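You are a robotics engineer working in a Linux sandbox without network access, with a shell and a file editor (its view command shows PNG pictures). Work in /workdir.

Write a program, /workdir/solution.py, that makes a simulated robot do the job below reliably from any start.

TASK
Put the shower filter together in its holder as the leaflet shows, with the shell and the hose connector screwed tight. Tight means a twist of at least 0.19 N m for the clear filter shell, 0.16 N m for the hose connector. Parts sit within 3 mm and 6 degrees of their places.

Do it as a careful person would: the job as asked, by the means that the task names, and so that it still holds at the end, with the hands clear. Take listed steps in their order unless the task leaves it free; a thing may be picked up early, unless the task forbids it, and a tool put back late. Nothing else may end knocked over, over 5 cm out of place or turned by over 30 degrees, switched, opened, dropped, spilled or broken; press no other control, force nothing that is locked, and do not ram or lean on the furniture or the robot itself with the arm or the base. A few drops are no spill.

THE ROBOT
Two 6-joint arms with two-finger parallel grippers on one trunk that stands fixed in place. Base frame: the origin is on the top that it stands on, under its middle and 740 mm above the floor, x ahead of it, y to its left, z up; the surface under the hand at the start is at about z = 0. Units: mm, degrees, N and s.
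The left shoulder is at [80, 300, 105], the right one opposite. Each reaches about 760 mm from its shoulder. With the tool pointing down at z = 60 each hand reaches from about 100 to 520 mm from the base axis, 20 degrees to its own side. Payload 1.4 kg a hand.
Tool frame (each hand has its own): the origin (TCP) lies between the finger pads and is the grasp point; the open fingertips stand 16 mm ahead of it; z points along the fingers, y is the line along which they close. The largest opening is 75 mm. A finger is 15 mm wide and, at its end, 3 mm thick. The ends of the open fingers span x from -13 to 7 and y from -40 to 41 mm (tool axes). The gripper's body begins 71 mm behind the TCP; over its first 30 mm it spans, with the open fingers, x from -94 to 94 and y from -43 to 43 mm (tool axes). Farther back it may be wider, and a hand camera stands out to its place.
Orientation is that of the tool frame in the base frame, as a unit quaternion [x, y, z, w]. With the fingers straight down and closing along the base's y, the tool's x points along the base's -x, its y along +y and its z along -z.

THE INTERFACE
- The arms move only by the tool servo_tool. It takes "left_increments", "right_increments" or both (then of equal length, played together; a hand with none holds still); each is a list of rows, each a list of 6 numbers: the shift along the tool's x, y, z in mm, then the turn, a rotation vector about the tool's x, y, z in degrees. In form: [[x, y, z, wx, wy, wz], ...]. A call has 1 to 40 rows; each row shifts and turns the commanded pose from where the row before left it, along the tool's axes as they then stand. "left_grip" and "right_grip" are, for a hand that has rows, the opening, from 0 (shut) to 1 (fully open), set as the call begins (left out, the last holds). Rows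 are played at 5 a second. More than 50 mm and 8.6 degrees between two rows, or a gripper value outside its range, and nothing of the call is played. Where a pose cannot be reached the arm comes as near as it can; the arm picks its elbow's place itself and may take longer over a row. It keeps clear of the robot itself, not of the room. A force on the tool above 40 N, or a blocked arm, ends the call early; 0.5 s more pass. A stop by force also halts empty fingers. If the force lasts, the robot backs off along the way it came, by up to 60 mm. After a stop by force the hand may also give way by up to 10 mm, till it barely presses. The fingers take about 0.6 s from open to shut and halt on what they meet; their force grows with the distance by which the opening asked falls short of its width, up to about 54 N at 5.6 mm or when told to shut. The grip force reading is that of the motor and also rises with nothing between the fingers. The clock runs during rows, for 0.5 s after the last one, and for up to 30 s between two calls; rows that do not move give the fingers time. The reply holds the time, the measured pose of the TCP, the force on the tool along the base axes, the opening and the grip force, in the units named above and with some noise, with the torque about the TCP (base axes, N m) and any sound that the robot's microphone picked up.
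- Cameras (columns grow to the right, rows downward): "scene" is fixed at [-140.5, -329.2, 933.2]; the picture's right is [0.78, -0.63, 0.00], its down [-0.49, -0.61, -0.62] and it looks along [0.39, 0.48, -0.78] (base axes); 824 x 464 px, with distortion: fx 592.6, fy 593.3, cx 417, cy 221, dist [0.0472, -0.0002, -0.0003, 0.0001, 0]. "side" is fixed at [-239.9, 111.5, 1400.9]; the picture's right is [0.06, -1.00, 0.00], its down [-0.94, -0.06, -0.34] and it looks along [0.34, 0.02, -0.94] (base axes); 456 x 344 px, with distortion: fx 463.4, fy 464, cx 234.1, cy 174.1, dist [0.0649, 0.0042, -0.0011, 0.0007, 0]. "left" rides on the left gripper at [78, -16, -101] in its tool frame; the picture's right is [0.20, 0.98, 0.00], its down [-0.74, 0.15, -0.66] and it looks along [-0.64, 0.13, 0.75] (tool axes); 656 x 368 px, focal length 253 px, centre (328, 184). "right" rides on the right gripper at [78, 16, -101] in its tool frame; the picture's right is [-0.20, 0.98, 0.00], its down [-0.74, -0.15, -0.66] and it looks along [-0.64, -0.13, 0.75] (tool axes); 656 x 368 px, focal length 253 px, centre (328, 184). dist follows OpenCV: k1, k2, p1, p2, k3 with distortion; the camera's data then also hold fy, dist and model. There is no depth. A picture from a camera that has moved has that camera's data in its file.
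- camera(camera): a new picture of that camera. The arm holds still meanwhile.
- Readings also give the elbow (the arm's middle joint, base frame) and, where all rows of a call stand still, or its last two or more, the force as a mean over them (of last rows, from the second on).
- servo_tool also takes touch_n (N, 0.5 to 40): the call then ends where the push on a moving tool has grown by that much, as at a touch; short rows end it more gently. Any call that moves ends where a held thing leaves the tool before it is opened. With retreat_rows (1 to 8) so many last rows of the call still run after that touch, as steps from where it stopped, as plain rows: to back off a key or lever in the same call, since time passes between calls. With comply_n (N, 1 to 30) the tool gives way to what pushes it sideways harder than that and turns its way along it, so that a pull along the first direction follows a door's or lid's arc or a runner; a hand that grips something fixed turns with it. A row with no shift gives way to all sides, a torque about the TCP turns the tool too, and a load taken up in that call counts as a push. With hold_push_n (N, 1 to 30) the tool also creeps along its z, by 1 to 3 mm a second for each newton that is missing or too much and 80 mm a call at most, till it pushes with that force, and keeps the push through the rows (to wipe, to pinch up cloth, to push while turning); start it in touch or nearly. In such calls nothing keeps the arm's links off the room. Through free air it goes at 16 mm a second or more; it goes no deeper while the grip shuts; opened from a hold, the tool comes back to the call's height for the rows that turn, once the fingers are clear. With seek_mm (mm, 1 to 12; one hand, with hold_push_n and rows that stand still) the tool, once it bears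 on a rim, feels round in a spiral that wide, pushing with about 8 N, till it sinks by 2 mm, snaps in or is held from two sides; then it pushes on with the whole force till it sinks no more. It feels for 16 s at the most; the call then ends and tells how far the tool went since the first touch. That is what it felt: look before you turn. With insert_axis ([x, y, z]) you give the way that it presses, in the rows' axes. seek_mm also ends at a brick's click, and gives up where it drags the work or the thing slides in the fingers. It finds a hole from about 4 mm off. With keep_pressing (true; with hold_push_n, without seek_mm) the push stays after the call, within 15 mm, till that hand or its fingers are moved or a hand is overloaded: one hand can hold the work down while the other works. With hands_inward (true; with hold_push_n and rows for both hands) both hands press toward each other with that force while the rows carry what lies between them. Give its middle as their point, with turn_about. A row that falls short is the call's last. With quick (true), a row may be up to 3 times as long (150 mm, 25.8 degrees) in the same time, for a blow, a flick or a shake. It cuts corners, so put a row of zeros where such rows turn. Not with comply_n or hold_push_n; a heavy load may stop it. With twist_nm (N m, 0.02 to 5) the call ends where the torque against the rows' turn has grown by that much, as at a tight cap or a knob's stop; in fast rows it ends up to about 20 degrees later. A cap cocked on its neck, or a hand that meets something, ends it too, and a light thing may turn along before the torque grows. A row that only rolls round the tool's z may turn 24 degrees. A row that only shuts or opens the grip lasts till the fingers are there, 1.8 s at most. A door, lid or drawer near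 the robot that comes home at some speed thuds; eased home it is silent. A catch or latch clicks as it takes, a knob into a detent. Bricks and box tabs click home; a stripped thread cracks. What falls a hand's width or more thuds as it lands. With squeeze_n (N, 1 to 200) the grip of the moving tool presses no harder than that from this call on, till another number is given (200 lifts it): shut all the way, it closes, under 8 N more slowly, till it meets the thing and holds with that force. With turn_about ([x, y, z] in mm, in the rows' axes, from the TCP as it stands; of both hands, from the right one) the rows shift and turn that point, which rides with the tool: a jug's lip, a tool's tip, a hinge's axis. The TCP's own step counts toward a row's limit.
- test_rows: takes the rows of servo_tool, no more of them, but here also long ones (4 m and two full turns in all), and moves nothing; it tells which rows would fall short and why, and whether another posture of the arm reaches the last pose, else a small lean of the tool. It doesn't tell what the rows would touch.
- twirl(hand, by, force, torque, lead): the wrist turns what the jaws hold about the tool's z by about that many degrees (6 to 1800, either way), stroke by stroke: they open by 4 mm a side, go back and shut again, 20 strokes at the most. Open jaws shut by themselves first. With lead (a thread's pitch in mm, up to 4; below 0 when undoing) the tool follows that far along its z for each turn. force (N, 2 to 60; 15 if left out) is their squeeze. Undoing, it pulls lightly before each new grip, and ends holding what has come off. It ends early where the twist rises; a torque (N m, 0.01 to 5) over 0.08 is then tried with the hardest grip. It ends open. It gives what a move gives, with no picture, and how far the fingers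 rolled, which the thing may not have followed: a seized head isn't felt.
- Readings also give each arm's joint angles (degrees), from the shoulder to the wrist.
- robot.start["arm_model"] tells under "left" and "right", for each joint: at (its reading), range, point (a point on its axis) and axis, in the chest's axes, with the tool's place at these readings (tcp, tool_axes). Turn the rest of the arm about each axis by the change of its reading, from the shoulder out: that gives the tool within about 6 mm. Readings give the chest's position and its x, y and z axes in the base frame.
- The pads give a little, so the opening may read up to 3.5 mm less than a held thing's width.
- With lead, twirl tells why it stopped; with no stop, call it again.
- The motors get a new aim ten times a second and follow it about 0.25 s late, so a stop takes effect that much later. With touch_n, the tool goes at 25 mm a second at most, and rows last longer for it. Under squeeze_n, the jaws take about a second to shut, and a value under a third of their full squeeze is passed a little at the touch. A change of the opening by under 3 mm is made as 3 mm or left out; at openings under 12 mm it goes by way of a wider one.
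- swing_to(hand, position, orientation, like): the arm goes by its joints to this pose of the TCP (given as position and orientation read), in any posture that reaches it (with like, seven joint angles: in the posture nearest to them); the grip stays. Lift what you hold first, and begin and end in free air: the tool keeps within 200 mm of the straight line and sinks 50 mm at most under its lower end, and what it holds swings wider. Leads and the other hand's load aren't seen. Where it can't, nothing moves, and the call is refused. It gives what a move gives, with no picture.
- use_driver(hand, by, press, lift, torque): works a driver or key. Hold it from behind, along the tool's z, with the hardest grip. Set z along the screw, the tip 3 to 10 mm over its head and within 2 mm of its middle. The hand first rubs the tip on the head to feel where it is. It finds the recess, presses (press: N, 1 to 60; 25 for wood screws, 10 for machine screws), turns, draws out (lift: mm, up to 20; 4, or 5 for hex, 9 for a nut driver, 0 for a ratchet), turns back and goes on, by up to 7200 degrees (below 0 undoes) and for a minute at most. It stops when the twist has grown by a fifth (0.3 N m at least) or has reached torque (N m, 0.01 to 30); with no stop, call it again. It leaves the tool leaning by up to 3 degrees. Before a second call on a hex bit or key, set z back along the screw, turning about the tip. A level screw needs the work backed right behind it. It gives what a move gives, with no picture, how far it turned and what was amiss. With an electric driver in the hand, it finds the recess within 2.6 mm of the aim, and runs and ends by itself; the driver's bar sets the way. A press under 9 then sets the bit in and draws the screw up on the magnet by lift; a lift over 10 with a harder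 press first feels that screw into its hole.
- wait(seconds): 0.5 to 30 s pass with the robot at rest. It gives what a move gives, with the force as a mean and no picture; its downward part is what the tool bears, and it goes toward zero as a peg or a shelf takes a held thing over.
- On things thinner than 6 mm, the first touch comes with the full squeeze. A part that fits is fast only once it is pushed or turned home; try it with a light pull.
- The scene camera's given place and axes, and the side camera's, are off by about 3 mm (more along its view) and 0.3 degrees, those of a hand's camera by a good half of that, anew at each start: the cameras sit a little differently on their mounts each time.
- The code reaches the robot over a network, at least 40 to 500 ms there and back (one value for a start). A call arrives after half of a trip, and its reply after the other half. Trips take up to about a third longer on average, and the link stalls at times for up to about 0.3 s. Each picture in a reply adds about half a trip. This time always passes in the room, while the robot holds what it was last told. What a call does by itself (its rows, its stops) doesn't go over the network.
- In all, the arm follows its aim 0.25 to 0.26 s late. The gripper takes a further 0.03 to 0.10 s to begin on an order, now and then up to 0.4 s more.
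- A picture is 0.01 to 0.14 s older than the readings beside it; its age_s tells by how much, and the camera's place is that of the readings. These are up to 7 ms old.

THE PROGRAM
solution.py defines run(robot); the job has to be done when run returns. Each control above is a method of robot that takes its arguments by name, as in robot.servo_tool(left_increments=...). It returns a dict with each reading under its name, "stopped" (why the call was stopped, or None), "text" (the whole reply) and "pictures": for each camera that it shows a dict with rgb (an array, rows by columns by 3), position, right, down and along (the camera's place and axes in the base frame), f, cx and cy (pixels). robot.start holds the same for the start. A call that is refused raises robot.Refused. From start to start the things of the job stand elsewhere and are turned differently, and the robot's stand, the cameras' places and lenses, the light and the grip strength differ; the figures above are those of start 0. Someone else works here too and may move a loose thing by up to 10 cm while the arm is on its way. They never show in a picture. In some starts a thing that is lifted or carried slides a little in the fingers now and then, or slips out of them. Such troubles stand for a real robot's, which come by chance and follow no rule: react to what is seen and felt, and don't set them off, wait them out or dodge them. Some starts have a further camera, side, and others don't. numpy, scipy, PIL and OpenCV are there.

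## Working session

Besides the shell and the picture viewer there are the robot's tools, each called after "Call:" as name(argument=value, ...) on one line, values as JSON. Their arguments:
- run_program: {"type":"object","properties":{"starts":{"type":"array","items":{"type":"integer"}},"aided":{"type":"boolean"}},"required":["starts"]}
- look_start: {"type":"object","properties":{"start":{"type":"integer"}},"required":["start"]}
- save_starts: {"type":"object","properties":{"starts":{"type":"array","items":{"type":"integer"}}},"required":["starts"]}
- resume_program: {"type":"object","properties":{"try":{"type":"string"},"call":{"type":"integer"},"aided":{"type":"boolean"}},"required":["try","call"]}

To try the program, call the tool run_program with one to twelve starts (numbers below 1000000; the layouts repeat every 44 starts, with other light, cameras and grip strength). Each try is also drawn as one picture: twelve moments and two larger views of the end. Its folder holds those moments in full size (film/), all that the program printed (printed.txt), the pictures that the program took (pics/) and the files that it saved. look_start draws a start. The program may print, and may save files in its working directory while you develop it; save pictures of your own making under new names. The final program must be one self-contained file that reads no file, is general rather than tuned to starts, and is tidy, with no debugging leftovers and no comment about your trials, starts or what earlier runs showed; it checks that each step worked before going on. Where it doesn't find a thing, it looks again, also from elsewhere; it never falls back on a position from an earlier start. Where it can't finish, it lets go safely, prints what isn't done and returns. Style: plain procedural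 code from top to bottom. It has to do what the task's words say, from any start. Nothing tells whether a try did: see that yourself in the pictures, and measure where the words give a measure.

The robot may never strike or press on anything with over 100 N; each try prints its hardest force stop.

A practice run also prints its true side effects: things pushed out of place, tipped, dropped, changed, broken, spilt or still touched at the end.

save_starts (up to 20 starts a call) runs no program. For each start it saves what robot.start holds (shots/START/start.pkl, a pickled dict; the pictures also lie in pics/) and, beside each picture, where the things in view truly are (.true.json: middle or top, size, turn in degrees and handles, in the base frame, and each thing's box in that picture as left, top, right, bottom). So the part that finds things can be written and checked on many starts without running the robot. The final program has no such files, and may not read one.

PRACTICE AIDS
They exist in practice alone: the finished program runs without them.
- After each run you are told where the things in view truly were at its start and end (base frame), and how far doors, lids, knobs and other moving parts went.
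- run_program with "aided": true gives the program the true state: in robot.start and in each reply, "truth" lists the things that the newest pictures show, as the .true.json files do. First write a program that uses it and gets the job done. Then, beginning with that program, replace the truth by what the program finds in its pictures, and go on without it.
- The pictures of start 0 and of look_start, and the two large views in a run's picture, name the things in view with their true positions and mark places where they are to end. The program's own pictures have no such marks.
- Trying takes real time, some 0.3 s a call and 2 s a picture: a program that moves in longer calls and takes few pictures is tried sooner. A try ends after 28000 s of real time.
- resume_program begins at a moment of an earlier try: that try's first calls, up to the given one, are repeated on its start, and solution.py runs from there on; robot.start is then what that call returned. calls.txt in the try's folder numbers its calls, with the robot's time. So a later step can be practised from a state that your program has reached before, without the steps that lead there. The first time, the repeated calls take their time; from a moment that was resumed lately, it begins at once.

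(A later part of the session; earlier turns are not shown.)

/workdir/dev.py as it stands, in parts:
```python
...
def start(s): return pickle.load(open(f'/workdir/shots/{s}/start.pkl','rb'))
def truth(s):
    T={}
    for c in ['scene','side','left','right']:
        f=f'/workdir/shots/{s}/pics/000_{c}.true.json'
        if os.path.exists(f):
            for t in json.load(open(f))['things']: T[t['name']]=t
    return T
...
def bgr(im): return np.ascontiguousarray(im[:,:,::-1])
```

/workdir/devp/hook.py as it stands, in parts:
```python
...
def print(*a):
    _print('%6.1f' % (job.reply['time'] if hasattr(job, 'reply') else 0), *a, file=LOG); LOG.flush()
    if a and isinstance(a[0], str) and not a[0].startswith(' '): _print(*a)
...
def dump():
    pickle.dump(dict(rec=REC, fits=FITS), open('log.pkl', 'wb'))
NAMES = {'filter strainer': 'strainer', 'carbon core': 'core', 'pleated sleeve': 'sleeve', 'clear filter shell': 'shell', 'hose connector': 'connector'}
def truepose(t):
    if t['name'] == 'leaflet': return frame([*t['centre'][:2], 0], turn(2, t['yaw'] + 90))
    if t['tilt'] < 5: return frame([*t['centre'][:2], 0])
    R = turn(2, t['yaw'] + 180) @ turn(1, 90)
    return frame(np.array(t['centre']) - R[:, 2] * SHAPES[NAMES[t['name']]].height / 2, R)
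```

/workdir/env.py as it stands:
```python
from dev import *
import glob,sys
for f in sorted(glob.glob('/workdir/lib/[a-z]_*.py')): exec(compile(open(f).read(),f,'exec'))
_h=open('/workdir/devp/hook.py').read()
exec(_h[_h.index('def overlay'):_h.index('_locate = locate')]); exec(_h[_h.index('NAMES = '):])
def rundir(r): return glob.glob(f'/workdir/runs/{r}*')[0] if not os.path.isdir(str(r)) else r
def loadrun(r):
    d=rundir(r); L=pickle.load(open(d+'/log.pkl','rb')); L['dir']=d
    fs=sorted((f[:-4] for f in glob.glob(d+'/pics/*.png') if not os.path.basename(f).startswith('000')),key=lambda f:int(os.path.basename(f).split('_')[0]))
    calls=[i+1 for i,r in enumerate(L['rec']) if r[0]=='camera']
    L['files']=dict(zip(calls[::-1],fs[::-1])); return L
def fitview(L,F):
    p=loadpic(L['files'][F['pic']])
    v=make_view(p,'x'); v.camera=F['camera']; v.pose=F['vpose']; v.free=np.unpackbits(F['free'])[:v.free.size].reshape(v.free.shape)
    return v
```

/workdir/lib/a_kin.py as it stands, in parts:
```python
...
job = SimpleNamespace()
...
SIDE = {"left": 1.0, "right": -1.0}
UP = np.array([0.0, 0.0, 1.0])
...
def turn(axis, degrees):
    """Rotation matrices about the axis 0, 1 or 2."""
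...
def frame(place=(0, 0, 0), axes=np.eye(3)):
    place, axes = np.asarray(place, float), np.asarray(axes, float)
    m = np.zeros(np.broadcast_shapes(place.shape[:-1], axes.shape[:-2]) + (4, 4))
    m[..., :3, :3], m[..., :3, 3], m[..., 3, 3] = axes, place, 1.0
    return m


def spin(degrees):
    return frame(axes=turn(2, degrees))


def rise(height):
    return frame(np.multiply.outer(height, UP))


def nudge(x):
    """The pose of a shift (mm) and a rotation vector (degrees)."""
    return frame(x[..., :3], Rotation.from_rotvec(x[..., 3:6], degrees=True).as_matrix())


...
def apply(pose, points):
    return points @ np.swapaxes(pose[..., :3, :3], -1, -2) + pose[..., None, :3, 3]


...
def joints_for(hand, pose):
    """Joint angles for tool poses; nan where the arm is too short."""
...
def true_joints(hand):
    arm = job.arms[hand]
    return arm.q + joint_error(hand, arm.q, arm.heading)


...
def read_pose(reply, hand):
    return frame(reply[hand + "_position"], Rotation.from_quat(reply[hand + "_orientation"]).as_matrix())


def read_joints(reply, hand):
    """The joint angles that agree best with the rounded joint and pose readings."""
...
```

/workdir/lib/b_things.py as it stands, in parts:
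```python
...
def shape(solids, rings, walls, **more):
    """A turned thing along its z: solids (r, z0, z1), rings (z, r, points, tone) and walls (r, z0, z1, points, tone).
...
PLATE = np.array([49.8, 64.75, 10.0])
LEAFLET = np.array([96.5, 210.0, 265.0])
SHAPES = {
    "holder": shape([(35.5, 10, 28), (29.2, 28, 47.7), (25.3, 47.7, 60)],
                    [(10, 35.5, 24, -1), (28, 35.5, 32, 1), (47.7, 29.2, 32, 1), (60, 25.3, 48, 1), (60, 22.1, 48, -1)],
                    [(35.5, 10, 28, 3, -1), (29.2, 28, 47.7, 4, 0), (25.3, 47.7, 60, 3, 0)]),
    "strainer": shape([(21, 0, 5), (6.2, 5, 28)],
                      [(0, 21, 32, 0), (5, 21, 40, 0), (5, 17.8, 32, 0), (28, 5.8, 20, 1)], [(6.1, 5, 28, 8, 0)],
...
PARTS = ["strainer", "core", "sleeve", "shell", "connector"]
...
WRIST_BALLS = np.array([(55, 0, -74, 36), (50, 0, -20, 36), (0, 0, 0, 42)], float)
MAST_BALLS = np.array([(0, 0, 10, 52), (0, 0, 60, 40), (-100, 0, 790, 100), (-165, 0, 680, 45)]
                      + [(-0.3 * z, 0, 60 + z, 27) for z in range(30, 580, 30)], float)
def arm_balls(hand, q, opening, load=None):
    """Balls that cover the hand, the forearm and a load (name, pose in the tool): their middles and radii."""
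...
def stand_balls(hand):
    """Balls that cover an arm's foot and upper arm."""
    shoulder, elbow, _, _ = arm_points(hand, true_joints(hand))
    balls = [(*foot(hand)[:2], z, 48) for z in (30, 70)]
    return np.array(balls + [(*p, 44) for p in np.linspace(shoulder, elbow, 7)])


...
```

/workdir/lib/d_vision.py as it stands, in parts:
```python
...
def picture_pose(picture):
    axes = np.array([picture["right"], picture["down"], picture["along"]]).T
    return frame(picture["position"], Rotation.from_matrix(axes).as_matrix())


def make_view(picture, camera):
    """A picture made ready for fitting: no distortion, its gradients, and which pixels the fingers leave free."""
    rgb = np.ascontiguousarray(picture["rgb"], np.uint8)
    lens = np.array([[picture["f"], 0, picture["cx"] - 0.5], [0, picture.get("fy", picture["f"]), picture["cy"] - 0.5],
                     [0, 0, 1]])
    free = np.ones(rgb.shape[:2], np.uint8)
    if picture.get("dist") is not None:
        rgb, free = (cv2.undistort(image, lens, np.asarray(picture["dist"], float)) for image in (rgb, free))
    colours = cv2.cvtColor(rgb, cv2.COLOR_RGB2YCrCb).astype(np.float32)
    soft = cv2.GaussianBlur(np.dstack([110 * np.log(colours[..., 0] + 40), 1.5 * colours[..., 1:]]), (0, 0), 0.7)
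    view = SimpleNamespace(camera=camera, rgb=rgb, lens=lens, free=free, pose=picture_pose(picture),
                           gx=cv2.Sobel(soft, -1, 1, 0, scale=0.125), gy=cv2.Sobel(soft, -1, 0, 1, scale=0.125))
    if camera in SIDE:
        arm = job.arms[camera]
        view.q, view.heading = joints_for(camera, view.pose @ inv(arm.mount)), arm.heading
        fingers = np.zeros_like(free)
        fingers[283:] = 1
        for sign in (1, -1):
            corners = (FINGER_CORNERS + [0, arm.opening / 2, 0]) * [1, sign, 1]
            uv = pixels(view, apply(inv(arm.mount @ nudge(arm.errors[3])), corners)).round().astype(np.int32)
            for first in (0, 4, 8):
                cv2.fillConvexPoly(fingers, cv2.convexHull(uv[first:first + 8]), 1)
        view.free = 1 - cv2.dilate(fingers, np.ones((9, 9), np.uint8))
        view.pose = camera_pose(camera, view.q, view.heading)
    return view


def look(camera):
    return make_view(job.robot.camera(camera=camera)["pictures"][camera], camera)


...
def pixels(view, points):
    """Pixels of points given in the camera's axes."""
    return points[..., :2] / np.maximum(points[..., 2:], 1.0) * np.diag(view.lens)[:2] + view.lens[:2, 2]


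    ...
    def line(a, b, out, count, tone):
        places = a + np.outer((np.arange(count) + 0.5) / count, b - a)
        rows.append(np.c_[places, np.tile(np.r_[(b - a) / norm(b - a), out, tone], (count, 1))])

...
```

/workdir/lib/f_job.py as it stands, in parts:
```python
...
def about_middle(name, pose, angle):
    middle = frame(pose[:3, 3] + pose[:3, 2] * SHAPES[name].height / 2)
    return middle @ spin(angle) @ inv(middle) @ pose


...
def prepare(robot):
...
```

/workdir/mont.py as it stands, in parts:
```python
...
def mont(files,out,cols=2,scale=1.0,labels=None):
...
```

View /workdir/v/a.png

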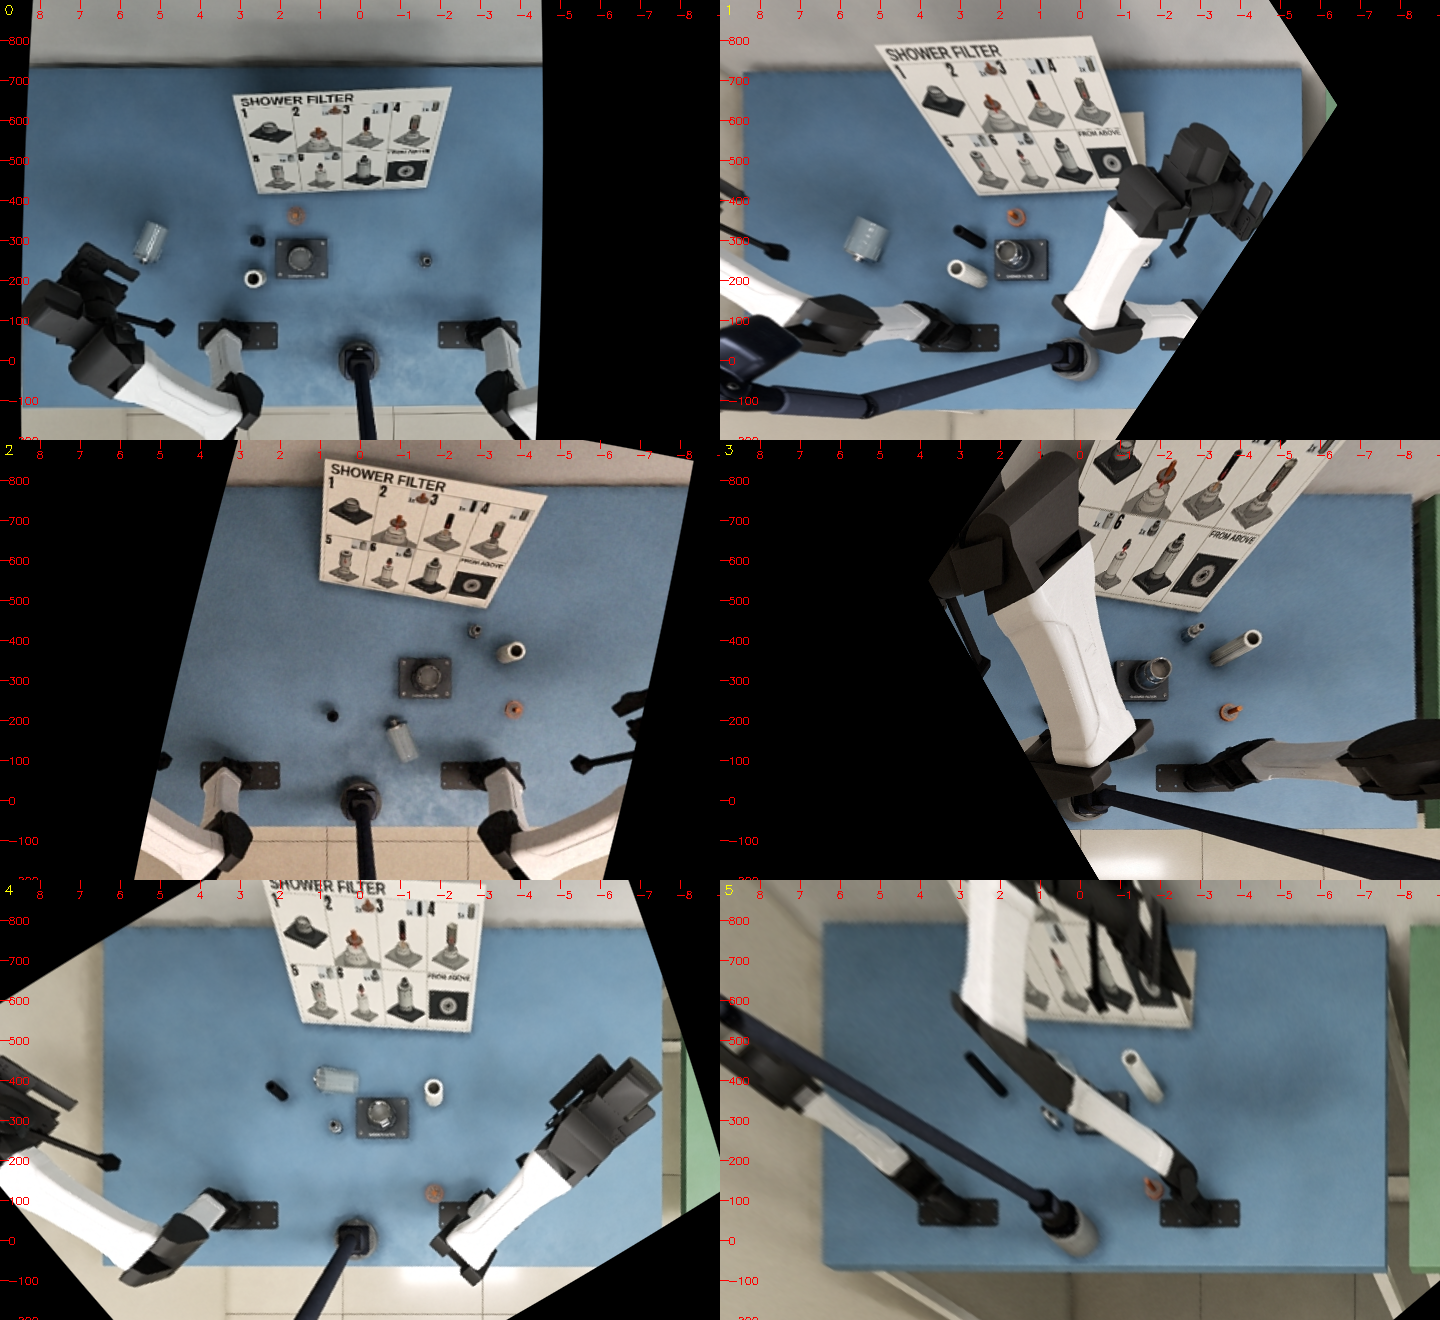

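```bash
cd /workdir; cat > lib/e_find.py <<'EOF'
# ---------------------------------------------------------------- finding things anywhere on the table

REACHABLE = np.array([[-40.0, -620.0], [640.0, 620.0]])
FOOT_PLATE = np.array([(x, y, z) for x in (22, 102) for y in (194, 406) for z in (0, 8)], float)
LEAFLET_CORNERS = LEAFLET * [(x, y, z) for x, z in ((-1, 0), (0.39, 1), (1, 0)) for y in (-1, 1)]
CIRCLE = turn(2, np.arange(0, 360, 15))[..., 0]


def hulls(name):
    """A thing's convex pieces, each as points."""
    if name == "leaflet":
        return [LEAFLET_CORNERS]
    pieces = [np.vstack([r * CIRCLE + z * UP for z in (z0, z1)]) for r, z0, z1 in SHAPES[name].solids]
    if name == "holder":
        pieces.append(PLATE * [(x, y, z) for x in (-1, 1) for y in (-1, 1) for z in (0, 1)])
    return pieces


def paint(view, mask, pieces, pose, corner=(0, 0)):
    """Fills the outlines of convex pieces at a pose into a mask whose corner lies at that pixel."""
    for piece in pieces:
        seen = apply(inv(view.pose) @ pose, piece)
        if (seen[:, 2] > 20).sum() > 2:
            uv = (pixels(view, seen[seen[:, 2] > 20]) - corner).clip(-3000, 3000)
            cv2.fillConvexPoly(mask, cv2.convexHull((8 * uv).round().astype(np.int32)), 1, shift=3)
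    return mask


def robot_mask(view):
    """The pixels that show the robot itself."""
    mask = 1 - view.free
    balls = [MAST_BALLS]
    for hand in SIDE:
        paint(view, mask, [FOOT_PLATE * [1, SIDE[hand], 1]], np.eye(4))
        balls.append(stand_balls(hand))
        middles, radii = arm_balls(hand, true_joints(hand), job.arms[hand].opening, job.arms[hand].load)
        balls.append(np.c_[middles, radii][-8 if hand == view.camera else 0:])
    for *middle, r in np.vstack(balls):
        ray = middle - view.pose[:3, 3]
        across = np.linalg.svd(ray[None])[2][1:]
        if norm(ray) > r + 40:
            paint(view, mask, [middle + (r + 14) * CIRCLE[:, :2] @ across], np.eye(4))
    return mask


def on_table(view, uv, height):
    """Where the rays of pixels reach that height."""
    rays = np.concatenate([uv, np.ones_like(uv[..., :1])], -1) @ (view.pose[:3, :3] @ inv(view.lens)).T
    return view.pose[:3, 3] + rays * (height - view.pose[2, 3]) / np.minimum(rays[..., 2:], -1e-3)


def in_reach(places):
    return ((places[..., :2] > REACHABLE[0]) & (places[..., :2] < REACHABLE[1])).all(-1)


def ramp(value, zero, one):
    return np.clip((value - zero) / (one - zero), 0, 1).astype(np.float32)


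def sort_colours(view):
    """Adds to a view how much each pixel looks like the table and like each thing."""
    view.robot = robot_mask(view)
    rgb = cv2.GaussianBlur(view.rgb.astype(np.float32), (0, 0), 0.6) + 8
    light, blue = np.log(rgb.mean(-1)), np.log(rgb[..., 2] / rgb[..., 0])
    uv = np.dstack(np.meshgrid(np.arange(light.shape[1]), np.arange(light.shape[0]))).astype(float)
    table = in_reach(on_table(view, uv, 0.0)) & (view.robot == 0) & (blue > 0.08)

    def around(values):
        usual = np.median(values[table]) if table.any() else 1.0
        weight = (table & (blue > 0.75 * np.median(blue[table]) if table.any() else table)).astype(np.float32)
        return (cv2.blur(values * weight, (101, 101)) + 0.02 * usual) / (cv2.blur(weight, (101, 101)) + 0.02)

    light, blue = light - around(light), blue - around(blue)
    view.light, view.blue = light, blue
    return view
EOF
cat > det.py <<'EOF'
from env import *
def setup(s):
    class R: start=start(s)
    prepare(R)
    return R.start
def views_of(S,cams=('scene','side')): return [sort_colours(make_view(S['pictures'][c],c)) for c in cams]
EOF
cat > t3.py <<'EOF'
from det import *
import matplotlib; matplotlib.use('Agg'); import matplotlib.pyplot as plt
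D={n:[] for n in PARTS+['table']}; ims=[]
for s in range(44):
    S=setup(s); T=truth(s)
    for v in views_of(S):
        allm=v.robot.copy()
        for n,t in T.items():
            nm=NAMES.get(n,n); m=paint(v,np.zeros_like(v.free),hulls(nm),truepose(t)); allm|=cv2.dilate(m,np.ones((7,7),np.uint8))
            m=cv2.erode(m,np.ones((3,3),np.uint8))
            if nm in D and m.sum()>8 and not (m&v.robot).any():
                D[nm].append(np.c_[v.light[m>0],v.blue[m>0]][np.random.randint(m.sum(),size=25)])
        uv=np.dstack(np.meshgrid(np.arange(v.free.shape[1]),np.arange(v.free.shape[0]))).astype(float)
        m=(allm==0)&in_reach(on_table(v,uv,0.))
        D['table'].append(np.c_[v.light[m],v.blue[m]][np.random.randint(m.sum(),size=100)])
        if s<6:
            im=bgr(v.rgb); im[cv2.morphologyEx(allm,cv2.MORPH_GRADIENT,np.ones((2,2)))>0]=(0,0,255); ims.append(cv2.resize(im,(600,338)) if v.camera=='scene' else im[:338])
mont(ims[:8],'v/b.png',4)
f,ax=plt.subplots(2,3,figsize=(13,8))
for a,(n,d) in zip(ax.ravel(),D.items()):
    for x in d: a.plot(x[:,1],x[:,0],'.',ms=2)
    a.set_title(n); a.set_xlim(-2.2,.6); a.set_ylim(-2.5,1.3); a.grid()
plt.tight_layout(); plt.savefig('v/a.png',dpi=90)
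EOF
python3 t3.py
```

```text
Traceback (most recent call last):
  File "/workdir/t3.py", line 2, in <module>
    import matplotlib; matplotlib.use('Agg'); import matplotlib.pyplot as plt
    ^^^^^^^^^^^^^^^^^
ModuleNotFoundError: No module named 'matplotlib'
```

```bash
cd /workdir; python3 - <<'EOF'
s=open('t3.py').read()
s=s.replace("import matplotlib; matplotlib.use('Agg'); import matplotlib.pyplot as plt\n","")
s=s[:s.index("f,ax=")]+'''
pl=[]
for n,d in D.items():
    im=np.full((380,420,3),255,np.uint8)
    for b in np.arange(-2,.6,.5): cv2.line(im,(int((b+2.2)*150),0),(int((b+2.2)*150),380),(200,200,200)); cv2.putText(im,str(b),(int((b+2.2)*150),375),0,.35,(0,0,0))
    for l in np.arange(-2,1.3,.5): cv2.line(im,(0,int((1.3-l)*100)),(420,int((1.3-l)*100)),(200,200,200)); cv2.putText(im,str(l),(0,int((1.3-l)*100)),0,.35,(0,0,0))
    for x in d:
        c=np.random.randint(0,200,3).tolist()
        for l,b in x: cv2.circle(im,(int((b+2.2)*150),int((1.3-l)*100)),1,c,-1)
    cv2.putText(im,n,(40,20),0,.6,(0,0,255)); pl.append(im)
mont(pl,'v/a.png',3)
'''
open('t3.py','w').write(s)
EOF
python3 t3.py
```

```text
(no output)
```

View /workdir/v/a.png

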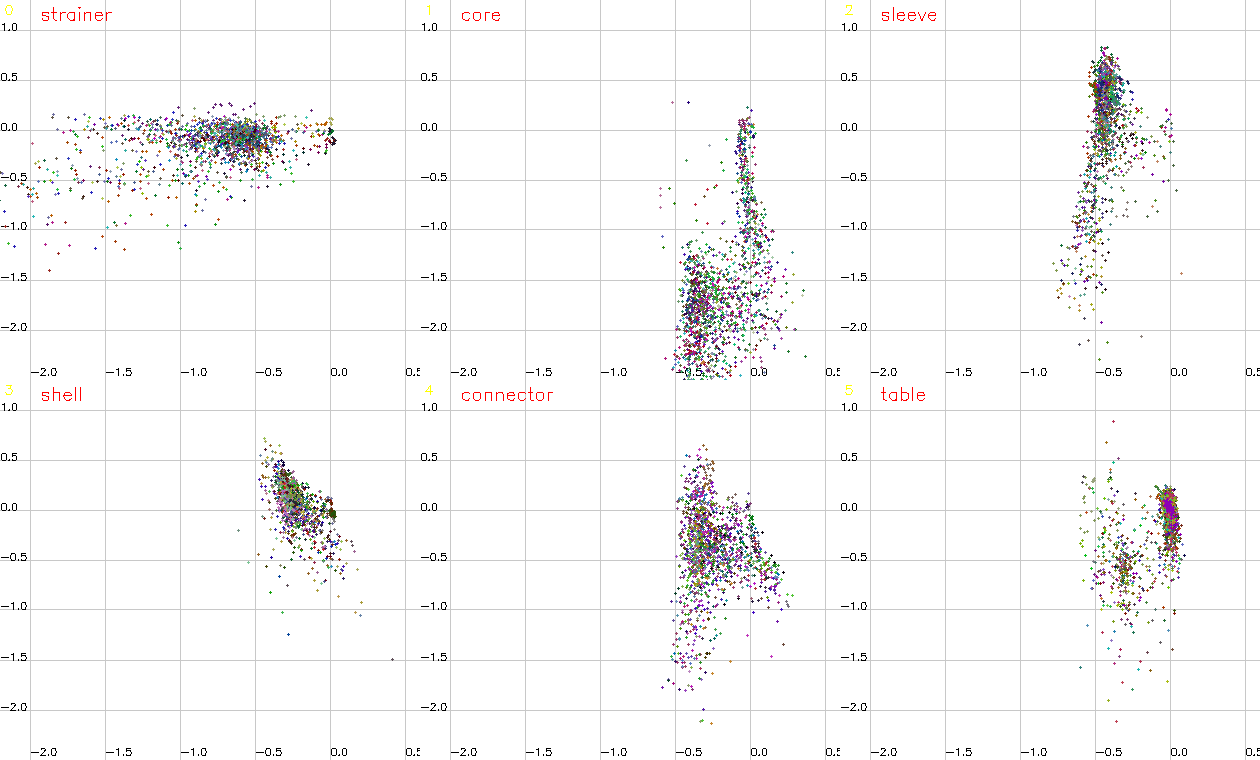

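View /workdir/v/b.png

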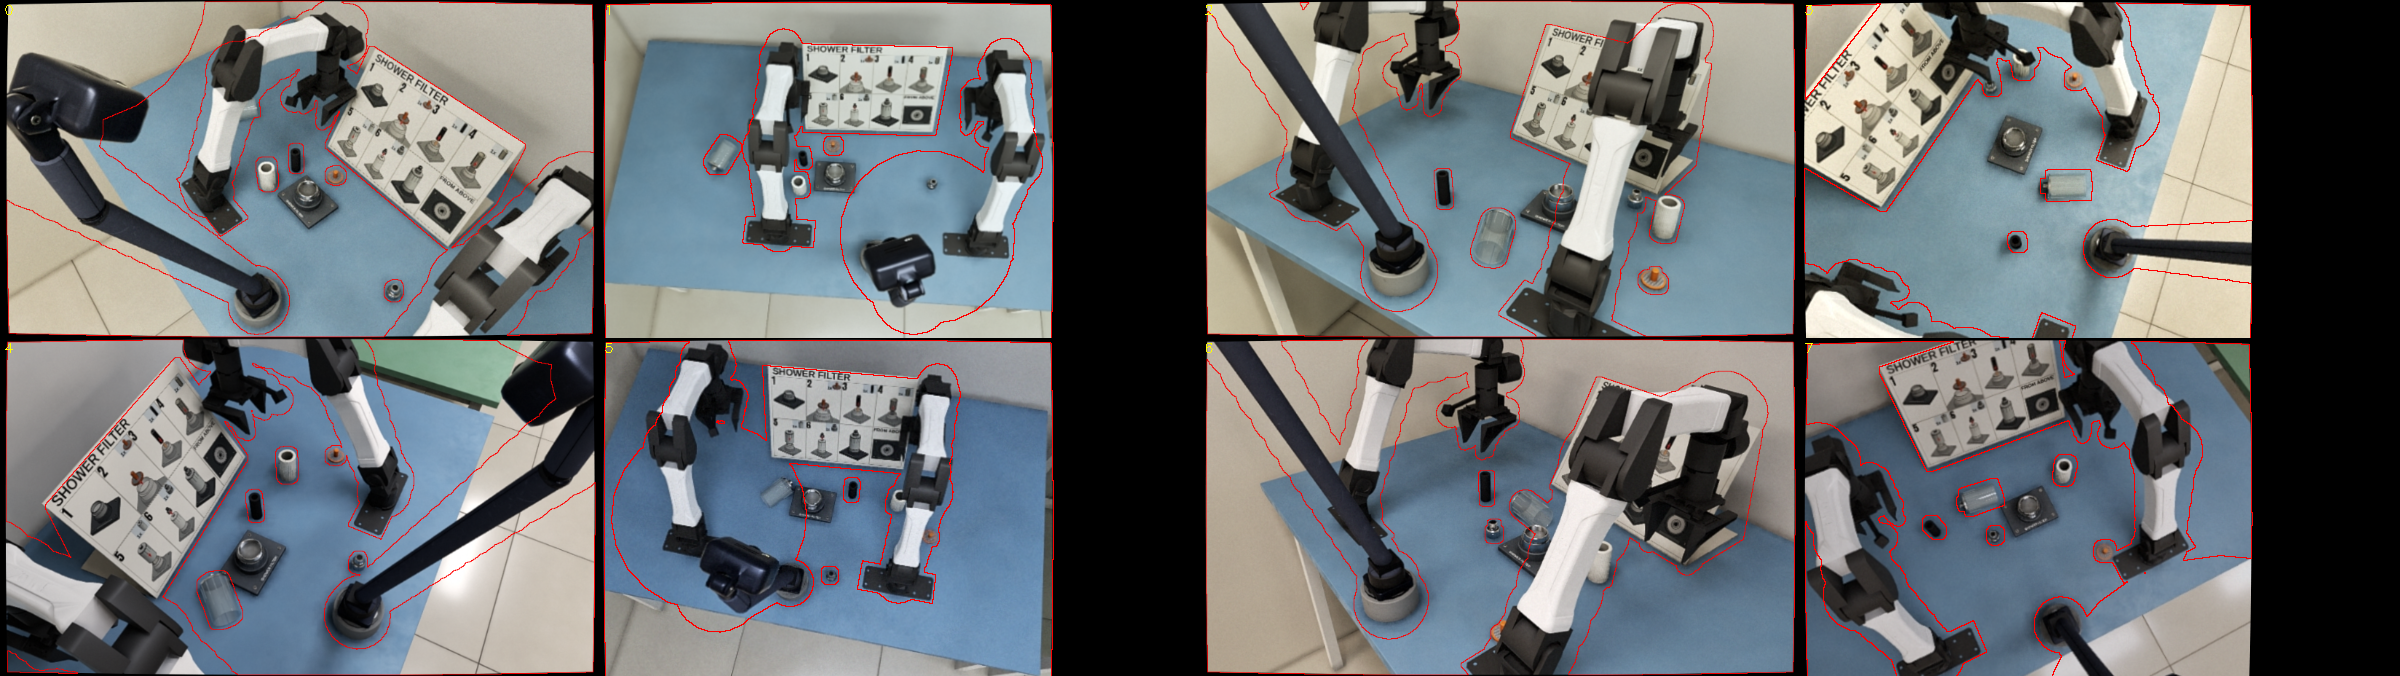

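```bash
cd /workdir; python3 - <<'EOF'
from env import *
def ray(p,u,v):
    d=np.array(p['right'])*(u-p['cx'])/p['f']+np.array(p['down'])*(v-p['cy'])/p['f']+np.array(p['along']); return np.array(p['position']),d/norm(d)
P=start(0)['pictures']
A=np.zeros((3,3));b=np.zeros(3)
for o,d in (ray(P['scene'],115,128),ray(P['side'],296,262)):
    M=np.eye(3)-np.outer(d,d);A+=M;b+=M@o
print(np.linalg.solve(A,b))
s=open('lib/e_find.py').read()
s=s[:s.index('def sort_colours')]+'''def sort_colours(view):
    """Adds to a view how much each pixel looks like the table and like each thing."""
    rgb = cv2.GaussianBlur(view.rgb.astype(np.float32), (0, 0), 0.6) + 8
    light, blue = np.log(rgb.mean(-1)), np.log(rgb[..., 2] / rgb[..., 0])
    places = on_table(view, np.dstack(np.meshgrid(np.arange(light.shape[1]), np.arange(light.shape[0]))), 0.0)
    view.robot, view.beyond = robot_mask(view), ~in_reach(places, 60)
    table = ~view.beyond & (view.robot == 0) & (blue > 0.08)
    table &= blue > 0.75 * np.median(np.append(blue[table], 0.4))

    def relative(values):
        usual = np.median(np.append(values[table], 0.4))
        return values - (cv2.blur(values * table, (101, 101)) + 0.02 * usual) / (cv2.blur(1.0 * table, (101, 101)) + 0.02)

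    light, blue = relative(light), relative(blue)
    rough = np.sqrt(np.abs(cv2.blur(light ** 2, (5, 5)) - cv2.blur(light, (5, 5)) ** 2))
    view.table = ramp(blue, -0.19, -0.09) * ramp(light, -1.2, -0.8) * ramp(light, 0.55, 0.35)
    other, black = 1 - view.table, ramp(light, -0.95, -1.35)
    orange = cv2.dilate(ramp(blue, -0.65, -0.95) * ramp(light, -1.2, -0.7), np.ones((5, 5)))
    plain = other * (1 - orange)
    view.like = {"leaflet": other * (0.5 + 0.5 * ramp(light, -0.3, 0.1)),
                 "holder": plain * np.maximum(ramp(light, 0.0, -0.3), 0.6 * ramp(rough, 0.1, 0.25)),
                 "strainer": other * (0.3 + 0.7 * orange) * (1 - black),
                 "core": black,
                 "sleeve": plain * np.maximum(ramp(blue, -0.27, -0.39) * ramp(light, -0.6, 0.0), 0.35),
                 "shell": plain * (1 - black) * (0.5 + 0.5 * ramp(blue, -0.46, -0.36) * ramp(light, -0.7, -0.3)),
                 "connector": np.maximum(plain * (0.4 + 0.6 * ramp(rough, 0.1, 0.25)), 0.7 * ramp(rough, 0.2, 0.35))
                 * (1 - orange) * (1 - 0.6 * black)}
    view.table *= view.free
    return view


def evidence(view, name):
    """For each pixel, what speaks for its lying inside a thing's outline, and just outside it."""
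    taken = np.zeros_like(view.free)
    for other, pose in job.things.items():
        if other != name:
            paint(view, taken, hulls(other), pose)
    open_ = (cv2.dilate(taken, np.ones((5, 5), np.uint8)) | view.robot | view.beyond) == 0
    like = view.like[name]
    return np.dstack([open_ * (1.4 * like - 0.4) * (1 - view.table * (like < 0.5)) - view.table * (like < 0.5),
                      -0.8 * open_ * (like + 1 - view.table) / 2]).astype(np.float32)


def match(view, gains, name, pose, slack):
    """How well a picture bears out a thing within so many mm of a pose (1 at best), and where it fits best."""
    pieces = hulls(name)
    points = np.vstack(pieces)
    middle = (points.min(0) + points.max(0)) / 2
    size, middle = norm(points - middle, axis=1).max(), apply(pose, middle[None])[0]
    ray = apply(inv(view.pose), middle[None])[0]
    if ray[2] < 0.5 * size + 20:
        return 0.0, pose
    cell = size / (36 if name == "leaflet" else 18)
    half, play = int(1.15 * size / cell) + 5, int(slack / cell) + 1
    swing = Rotation.align_vectors([ray], [UP])[0].as_matrix()
    aimed = SimpleNamespace(pose=view.pose @ frame(axes=swing),
                            lens=np.array([[norm(ray) / cell, 0, half + play], [0, norm(ray) / cell, half + play], [0, 0, 1]]))
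    patch = cv2.warpPerspective(gains, aimed.lens @ swing.T @ inv(view.lens), (2 * (half + play) + 1,) * 2)
    inside = paint(aimed, np.zeros((2 * half + 1,) * 2, np.uint8), pieces, pose, (play, play))
    rim = cv2.dilate(inside, np.ones((9, 9), np.uint8)) - cv2.dilate(inside, np.ones((3, 3), np.uint8))
    template = np.dstack([inside / inside.sum(), rim / max(rim.sum(), 1)]).astype(np.float32)
    shifts = np.hypot(*np.mgrid[-play:play + 1, -play:play + 1]) / play
    _, score, _, at = cv2.minMaxLoc(cv2.matchTemplate(patch, template, cv2.TM_CCORR) - 0.02 * shifts ** 2)
    return score, frame(on_table(aimed, np.array(at) + half, middle[2]) - middle) @ pose


def spots(view, gains, name):
    """The places on the table where a picture has the most of a thing's look."""
    if name == "leaflet":
        return [np.array([x, y, 0.0]) for x in (460, 560, 660) for y in range(-400, 401, 100)]
    part = SHAPES[name]
    width = 0.5 * part.radius * view.lens[0, 0] / max(1.25 * view.pose[2, 3], 150)
    heat, found = cv2.GaussianBlur(np.maximum(gains[..., 0], 0) ** 2, (0, 0), max(width, 1.5)), []
    for _ in range(8):
        _, top, _, at = cv2.minMaxLoc(heat)
        cv2.circle(heat, at, int(4 * width) + 2, 0, -1)
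        if top > 0.08:
            found.append(on_table(view, np.array(at), min(part.height / 2, 30)) * [1, 1, 0])
    return found


def resting(name, state):
    """A thing's poses with its middle over the origin: standing, lying or on its head."""
    if name in ("leaflet", "holder"):
        return spin(np.arange(-32, 33, 8) if name == "leaflet" else np.arange(-90, 90, 10))
    lean = {"standing": 0, "lying": 123 if name == "strainer" else 90, "capsized": 180}[state]
    pose = frame(axes=turn(1, lean)) @ rise(-SHAPES[name].height / 2)
    pose = rise(-apply(pose, np.vstack(hulls(name)))[:, 2].min()) @ pose
    return spin(np.arange(0, 360, 15) if state == "lying" else [0]) @ pose


def detect(name, views, states):
    """The pose of a thing that the pictures bear out best, and how well."""
    gains = [evidence(view, name) for view in views]
    rests = np.concatenate([resting(name, state) for state in states])
    trials = []
    for view, gain in zip(views, gains):
        for spot in spots(view, gain, name):
            slack = 60 if name == "leaflet" else 0.4 * SHAPES[name].height + 8
            score, pose = max((match(view, gain, name, frame(spot) @ rest, slack) for rest in rests), key=lambda m: m[0])
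            if score > 0.1 and in_reach(pose[:3, 3], 90 if name == "leaflet" else 0):
                trials.append((score, view, gain, pose))
    best, most = None, 0.0
    for _, view, gain, pose in sorted(trials, key=lambda t: -t[0])[:8]:
        for step in (3.0, 1.5):
            turned = [about_middle(name, pose, step * k) for k in (0, -1, 1)]
            pose = max((match(view, gain, name, p, 12) for p in turned), key=lambda m: m[0])[1]
        matches = [match(other, other_gain, name, pose, max(other.slack, view.slack)) for other, other_gain in zip(views, gains)]
        scores = np.array([score for score, _ in matches])
        if scores.sum() > most:
            weights = np.maximum(scores, 0) ** 3 / np.array([other.slack for other in views]) ** 2
            best, most = frame(np.average([p[:3, 3] for _, p in matches], 0, weights), pose[:3, :3]), scores.sum()
    return best, most


'''
s=s.replace('''def in_reach(places):
    return ((places[..., :2] > REACHABLE[0]) & (places[..., :2] < REACHABLE[1])).all(-1)''','''def in_reach(places, more=0):
    return ((places[..., :2] > REACHABLE[0] - [0, more]) & (places[..., :2] < REACHABLE[1] + more)).all(-1)''')
open('lib/e_find.py','w').write(s)
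s=open('lib/f_job.py').read()
s=s.replace("middle = frame(pose[:3, 3] + pose[:3, 2] * SHAPES[name].height / 2)","middle = frame(pose[:3, 3] + pose[:3, 2] * (SHAPES[name].height / 2 if name in SHAPES else 0))")
open('lib/f_job.py','w').write(s)
s=open('lib/d_vision.py').read()
s=s.replace("free=free, pose=picture_pose(picture),","free=free, pose=picture_pose(picture), slack=10.0,")
open('lib/d_vision.py','w').write(s)
EOF
sed -i 's/(-100, 0, 790, 100), (-165, 0, 680, 45)/(-130, 0, 770, 58), (-165, 0, 690, 35), (-172, 0, 640, 30)/' lib/b_things.py
cat > det2.py <<'EOF'
from det import *
import time
cams=sys.argv[1].split(','); ss=eval(sys.argv[2]); H={}
for s in ss:
    S=setup(s); T={NAMES.get(n,n):truepose(t) for n,t in truth(s).items()}
    t0=time.time(); V=views_of(S,cams); out=f'{s:2d}'
    for name in ['leaflet','holder','strainer','sleeve','core','shell','connector']:
        p,sc=detect(name,V,['lying' if name=='shell' else 'standing'])
        if p is None: out+=f' | {name[:3]} none      '; continue
        if sc>0.4: job.things[name]=p
        if name=='holder': H[s]=(p,sc); out+=f' | hol {sc:.2f} {p[0,3]:3.0f},{p[1,3]:4.0f},{np.degrees(np.arctan2(p[1,0],p[0,0])):3.0f}'; continue
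        if name not in T: out+=f' | {name[:3]} {sc:.2f}  ?? '; continue
        m=rise(SHAPES[name].height/2 if name in SHAPES else 0); e=norm((p@m-T[name]@m)[:2,3]); k=2 if name=='shell' else 0
        a=np.degrees(np.arccos(np.clip(p[:3,k]@T[name][:3,k],-1,1)))
        out+=f' | {name[:3]} {sc:.2f} {e:3.0f}'+('!' if e>15 and sc>.4 else ' ')+(f'{a:3.0f}' if name in('shell','leaflet') else '')
    print(out,f'{time.time()-t0:.0f}s',flush=True)
pickle.dump(H,open('holders_%s.pkl'%ss[0],'wb'))
EOF
export OMP_NUM_THREADS=1 OPENBLAS_NUM_THREADS=1; python3 det2.py scene,side "range(0,22)" > o1 & python3 det2.py scene,side "range(22,44)" > o2; wait; cat o1 o2
```

```text
[-115.31   21.33  665.21]
 0 | lea 1.30   0   0 | hol 1.07 251, 136,  2 | str 1.23   6  | sle 1.07   7  | cor 0.54   5  | she 0.59   2   9 | con 0.42   1  2s
 1 | lea 0.54   9   2 | hol 0.82 301,-155, -2 | str 1.30   3  | sle 0.72   4  | cor 0.95   2  | she 0.89   5   9 | con none       2s
 2 | lea 1.32   4   0 | hol 1.00 251, -13,  7 | str 0.81   2  | sle 0.69   3  | cor 0.77   2  | she 1.16   5   9 | con 0.28   5  2s
 3 | lea 0.43   5   0 | hol 0.66 301, -57,  2 | str 0.47   4  | sle 0.67   3  | cor 0.91   4  | she 1.26   5   6 | con 0.57   5  2s
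 4 | lea 0.57   1   0 | hol 1.06 298, -10,  7 | str 0.32   3  | sle 0.99   5  | cor 0.88   6  | she 0.93  31!172 | con 0.69   1  2s
 5 | lea 1.09  13   2 | hol 1.24 300, 239, -4 | str 1.23   5  | sle 1.16   5  | cor 0.58   5  | she 0.84   5   3 | con 0.88   4  2s
 6 | lea 0.91   6   2 | hol 1.19 249,  47,  6 | str 1.39   8  | sle 0.69   7  | cor 0.55   8  | she 1.33   6   8 | con 0.26   7  2s
 7 | lea 1.16   5   2 | hol 1.25 204,  90, -3 | str 1.51   2  | sle 1.03   2  | cor 0.99   3  | she 1.24   1   3 | con 0.46   3  2s
 8 | lea 0.56   9   0 | hol 0.84 305, -19, -2 | str 1.29   5  | sle 0.49   8  | cor 0.38   7  | she 0.60   8   8 | con 0.57  11  2s
 9 | lea 1.03   7   2 | hol 1.16 249,  37,  0 | str 1.20  13  | sle 1.35   8  | cor 0.61  10  | she 0.83   6   3 | con 0.74   4  2s
10 | lea 1.02   7   1 | hol 1.22 303, 132,  2 | str 1.22   9  | sle 0.81   9  | cor 0.91  10  | she 0.94  20!177 | con 0.97   6  2s
11 | lea 0.78  13   0 | hol 1.33 258, -10, -4 | str 1.30   4  | sle 1.22   5  | cor 0.97   5  | she 0.89   7   0 | con 0.74   5  2s
12 | lea 0.50  10   0 | hol 0.73 254,  87, -2 | str 1.49   7  | sle 1.08   2  | cor 0.65   7  | she 0.79   2   1 | con 0.63   2  2s
13 | lea 0.77   7   0 | hol 1.35 307,  41,  0 | str 1.34   6  | sle 0.90   6  | cor 0.54   6  | she 1.15   6   5 | con 0.92   4  2s
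14 | lea 1.06   7   1 | hol 1.22 308,  47,  0 | str 1.12   8  | sle 0.54   5  | cor 0.76   7  | she 0.82   5   5 | con 0.39   4  2s
15 | lea 0.60  10   1 | hol 1.02 306,-160,  0 | str 0.93   6  | sle 0.65   6  | cor 0.14   4  | she 0.72  10   1 | con 0.22 292  2s
16 | lea 0.80   5   1 | hol 1.04 299,  35, -4 | str 1.29  11  | sle 0.77   7  | cor 0.60   6  | she 1.22  11   6 | con 0.43   4  1s
17 | lea 0.99   4   0 | hol 1.20 304, -56, -3 | str 1.25   5  | sle 1.16   4  | cor 1.04   4  | she 1.16   7   4 | con 0.87   5  2s
18 | lea 0.89   5   0 | hol 1.24 253,  -4, -3 | str 1.44   7  | sle 0.61   1  | cor 1.03   4  | she 0.90   9   2 | con 0.56   2  2s
19 | lea 0.48   9   1 | hol 1.14 311,  42, -6 | str 1.34   7  | sle 0.41   4  | cor 0.67  17! | she 1.14   2  85 | con 0.35   7  2s
20 | lea 0.67   6   2 | hol 1.06 302, -11,  2 | str 1.07   1  | sle 1.26   0  | cor 0.81   2  | she 0.50   3   2 | con 0.51   2  2s
21 | lea 0.56   4   0 | hol 1.37 298,  41, -4 | str 1.25   6  | sle 1.31   5  | cor 0.45   2  | she 0.53   5   1 | con 0.75   2  2s
22 | lea 0.61   8   0 | hol 1.28 301, -68,  2 | str 1.16  18! | sle 0.40  21  | cor 0.33   6  | she 0.78   2 175 | con 0.45   6  2s
23 | lea 1.09   2   0 | hol 1.23 306,  90,  2 | str 1.53   3  | sle 1.05   3  | cor 1.00   3  | she 0.66   8   1 | con 0.12   6  2s
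24 | lea 0.78   4   1 | hol 0.99 246,  92,  0 | str 1.62   3  | sle 0.94   4  | cor 1.07   8  | she 1.33   1   1 | con 0.69   3  2s
25 | lea 0.57   8   2 | hol 0.77 305, 138,  2 | str 1.32  14  | sle 0.68   1  | cor 0.40   2  | she 1.29  11   0 | con 0.41   4  2s
26 | lea 0.60   7   0 | hol 1.31 307,  -4,  2 | str 0.92   9  | sle 0.50   2  | cor 0.77   2  | she 1.10   4 179 | con 0.88   2  2s
27 | lea 0.50   5   1 | hol 1.27 301,  40,  2 | str 1.22   3  | sle 1.03   4  | cor 0.95   6  | she 0.85  16!  1 | con 0.71   2  2s
28 | lea 0.72   6   0 | hol 1.10 301,  95, -2 | str 1.39   4  | sle 1.06   4  | cor 0.76   3  | she 1.14   3  91 | con 0.59   3  2s
29 | lea 0.72   3   1 | hol 1.26 305,  88,  2 | str 1.26   2  | sle 1.13   3  | cor 0.15   6  | she 0.79   7 175 | con 0.72   3  2s
30 | lea 1.05   6   1 | hol 1.08 247,  93, -3 | str 1.21   8  | sle 1.17   3  | cor 0.80   7  | she 1.06   6   2 | con 0.19   2  2s
31 | lea 1.17   9   0 | hol 1.12 257,  90,  0 | str 1.02   2  | sle 0.47   2  | cor 0.93   7  | she 0.94   6   1 | con 0.74   6  2s
32 | lea 0.44   6   0 | hol 1.16 301,  40,  2 | str 1.00   2  | sle 1.32   1  | cor 0.99   3  | she 1.09   2   1 | con 0.40   2  2s
33 | lea 0.60   6   1 | hol 0.82 304, 139,  0 | str 1.37   1  | sle 1.10   1  | cor 0.80   2  | she 1.22   2  90 | con 0.37   2  2s
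34 | lea 1.38   2   1 | hol 1.34 302, 141,  2 | str 1.40   2  | sle 0.87   3  | cor 0.67   9  | she 0.17 903  83 | con 0.45   2  2s
35 | lea 0.89   2   1 | hol 1.06 246,  94, -3 | str 1.47   8  | sle 1.17   9  | cor 0.83   5  | she 0.73  13 169 | con 0.58   6  2s
36 | lea 0.72   6   1 | hol 0.83 256,  89,  0 | str 1.30   3  | sle 1.39   1  | cor 0.93   2  | she 0.83   1   0 | con 0.53   4  2s
37 | lea 0.12  26   2 | hol 0.43 306, 136,-10 | str 0.68   6  | sle 0.59 396! | cor 0.56   3  | she 0.97   3   3 | con 0.35 538  2s
38 | lea 0.53   3   1 | hol 0.87 298,-162, -3 | str 0.45   4  | sle 1.38   9  | cor 0.86  13  | she 0.95   7   3 | con 0.61   6  2s
39 | lea 0.63   4   1 | hol 1.26 301,  91,  2 | str 0.75   3  | sle 0.51   3  | cor 0.84   2  | she 1.35   2   6 | con 0.40   2  2s
40 | lea 0.75   9   5 | hol 1.04 257,  43,-10 | str 1.08   7  | sle 1.20   7  | cor 0.85   4  | she 1.23  10  11 | con 0.34   7  2s
41 | lea 0.64   7   1 | hol 1.07 304,  39,  0 | str 1.15   2  | sle 0.96   3  | cor 0.65   6  | she 0.58   7   7 | con 0.43   7  2s
42 | lea 1.11   9   0 | hol 1.28 307, -62, -8 | str 0.78   6  | sle 0.53   5  | cor 0.70   8  | she 1.19   5   1 | con 0.29   6  2s
43 | lea 0.69   5   1 | hol 0.79 245,  39, -3 | str 0.80   6  | sle 0.30   5  | cor 0.76   9  | she 0.90   8  22 | con 0.35 111  2s
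```

```bash
cd /workdir; cat > tr.py <<'EOF'
from env import *
L=loadrun(sys.argv[1]); hand=sys.argv[2]; a,b=int(sys.argv[3]),int(sys.argv[4])
s=int(L['dir'].split('start')[-1])
P=None
S=start(s) if s<44 else L['start']
P=read_pose(S,hand); qp=joints_for(hand,P); ap=qp
for i,(k,kw,o) in enumerate(L['rec']):
    if k!='servo_tool': continue
    for r in kw.get(hand+'_increments',[]): P=P@nudge(np.array(r))
    if o['stopped']: P=read_pose(o,hand)
    q=read_joints(o,hand); aim=joints_for(hand,P)
    if a<=i+1<=b: print(i+1,len(kw.get(hand+'_increments',[])),'daim',(aim-ap).round(2),'dq',(q-qp).round(2),'lead',(aim-q).round(2))
    qp=q; ap=aim
EOF
python3 tr.py 011_start13 right 39 64
```

```text
39 17 daim [ 13.62  17.52 -33.07  17.5    1.79   7.19] dq [ 13.65  14.82 -32.13  16.94   1.32   5.89] lead [-0.06  1.58 -2.29  1.47  0.82  1.33]
41 5 daim [-0.67  0.64  4.71 -4.42  0.49  0.3 ] dq [-0.35  0.88  2.03 -2.26  0.49  0.68] lead [-0.39  1.34  0.39 -0.69  0.82  0.95]
42 4 daim [ 0.16 -2.9  -1.34 -0.3  -2.34 -0.83] dq [ 0.03 -0.12 -0.26 -0.37 -1.12 -0.08] lead [-0.25 -1.44 -0.69 -0.62 -0.39  0.2 ]
43 4 daim [ 0.03 -0.2  -0.26  2.47  1.61 -0.08] dq [-0.   -0.52  0.07  0.2   0.32  0.02] lead [-0.23 -1.12 -1.03  1.65  0.89  0.1 ]
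44 4 daim [-0.    2.98  0.07  0.18  0.08  0.02] dq [-0.03  0.12  0.21  0.21  0.4  -0.03] lead [-0.19  1.74 -1.17  1.62  0.57  0.15]
45 4 daim [-0.03  0.26  0.21 -2.61 -1.35 -0.03] dq [-0.1   0.49  0.01 -0.4  -0.23  0.07] lead [-0.13  1.52 -0.97 -0.59 -0.55  0.05]
46 4 daim [-0.1  -3.07  0.01  1.1   0.56  0.07] dq [ 0.01 -0.1  -0.22  0.2   0.    0.01] lead [-0.24 -1.46 -0.74  0.31  0.01  0.11]
47 4 daim [ 0.01 -0.24 -0.22  1.39  0.    0.01] dq [ 0.01 -0.19 -0.07  0.71  0.02  0.01] lead [-0.24 -1.5  -0.88  0.99 -0.01  0.11]
48 4 daim [ 0.01  1.51 -0.07 -2.27  0.02  0.01] dq [-0.06  0.02  0.12 -0.18  0.01  0.01] lead [-0.17 -0.01 -1.07 -1.1  -0.    0.11]
50 4 daim [-0.06  0.02  0.12 -0.56  0.01  0.01] dq [-0.02  0.01 -0.04 -0.86  0.01 -0.01] lead [-0.2  -0.01 -0.91 -0.8   0.    0.13]
51 4 daim [-0.02  0.01 -0.04  2.25  0.01 -0.01] dq [-0.02 -0.03 -0.02  0.4   0.08  0.01] lead [-0.2   0.04 -0.93  1.05 -0.07  0.11]
52 4 daim [-0.02 -0.03 -0.02  0.09  0.75  0.01] dq [ 0.03 -0.01  0.02 -0.07  0.03  0.01] lead [-0.26  0.01 -0.98  1.21  0.64  0.11]
53 4 daim [ 0.03 -0.01  0.02 -1.01 -0.6   0.01] dq [-0.04  0.01 -0.   -0.   -0.03 -0.01] lead [-0.18 -0.01 -0.95  0.21  0.08  0.13]
54 4 daim [-0.04  0.01 -0.   -0.    0.7  -0.01] dq [ 0.01  0.   -0.07  0.01 -0.01 -0.03] lead [-0.23  0.   -0.88  0.19  0.78  0.15]
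55 4 daim [ 0.01  0.   -0.07  0.01  0.12 -0.03] dq [-0.01  0.   -0.   -0.   -0.    0.  ] lead [-0.22  0.   -0.95  0.21  0.91  0.12]
56 4 daim [-0.01  0.   -0.   -0.    0.14  0.  ] dq [-0.04 -0.01  0.06 -0.03  0.45  0.01] lead [-0.18  0.02 -1.02  0.24  0.6   0.11]
58 4 daim [-0.04 -0.01  0.06 -0.03 -1.52  0.01] dq [-0.02  0.01 -0.08  0.02 -0.41  0.03] lead [-0.21 -0.   -0.88  0.19 -0.51  0.09]
59 4 daim [-0.02  0.01 -0.08  0.02  1.32  0.03] dq [ 0.05 -0.02 -0.01 -0.02  0.07 -0.01] lead [-0.28  0.03 -0.94  0.23  0.74  0.13]
60 4 daim [ 0.05 -0.02 -0.01 -0.02 -0.62 -0.01] dq [-0.06 -0.02 -0.01  0.01  0.01  0.01] lead [-0.17  0.02 -0.95  0.2   0.1   0.11]
61 4 daim [-0.06 -0.02 -0.01  0.01  0.78  0.01] dq [ 0.07  0.   -0.   -0.   -0.01 -0.02] lead [-0.3   0.   -0.95  0.21  0.89  0.14]
62 4 daim [ 0.07  0.   -0.   -0.    0.71 -0.02] dq [-0.11 -0.01  0.01 -0.07  1.09  0.02] lead [-0.12  0.02 -0.96  0.28  0.51  0.1 ]
63 4 daim [-0.11 -0.01  0.01  1.14 -2.    0.02] dq [-0.    0.02 -0.02  0.58 -0.89 -0.01] lead [-0.23 -0.01 -0.94  0.85 -0.6   0.13]
64 4 daim [-0.    0.02 -0.02 -2.11 -0.1  -0.01] dq [-0.04  0.05 -0.67 -0.1  -0.08 -0.  ] lead [-0.18 -0.04 -0.28 -1.16 -0.62  0.12]
```

```bash
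cd /workdir; cat > solution.py <<'EOF'
import pickle
def run(robot):
    out={c:robot.camera(camera=c) for c in ('scene','side','left')}
    out['r']=robot.start
    pickle.dump(out,open('data.pkl','wb'))
EOF
```

```text
(no output)
```

Call:
resume_program(try="runs/011_start13", call=252, aided=true)

```text
start 13: the program ran to its end; ended at 488 s after 3 calls; force stops 0; side effects: sf sleeve is still touched; picture: runs/013_start13/film.png
truly, at the start (base frame, mm): filter strainer middle [315.0, -73.0, 14.0], turned -175.0 degrees; carbon core middle [337.0, 218.0, 38.0], turned -169.0 degrees; pleated sleeve middle [306.0, 126.0, 38.0], turned 47.0 degrees; clear filter shell middle [159.0, 37.0, 29.0], turned -140.0 degrees; hose connector middle [212.0, -160.0, 18.0], turned 175.0 degrees; leaflet middle [613.0, 93.0, 133.0], turned -80.0 degrees
truly, at the end (base frame, mm): carbon core middle [296.0, 44.0, 95.0], turned -165.0 degrees; pleated sleeve middle [295.0, 44.0, 95.0], turned 43.0 degrees; clear filter shell middle [159.0, 37.0, 29.0], turned -140.0 degrees; hose connector middle [212.0, -160.0, 18.0], turned 175.0 degrees; leaflet middle [613.0, 93.0, 133.0], turned -80.0 degrees
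```

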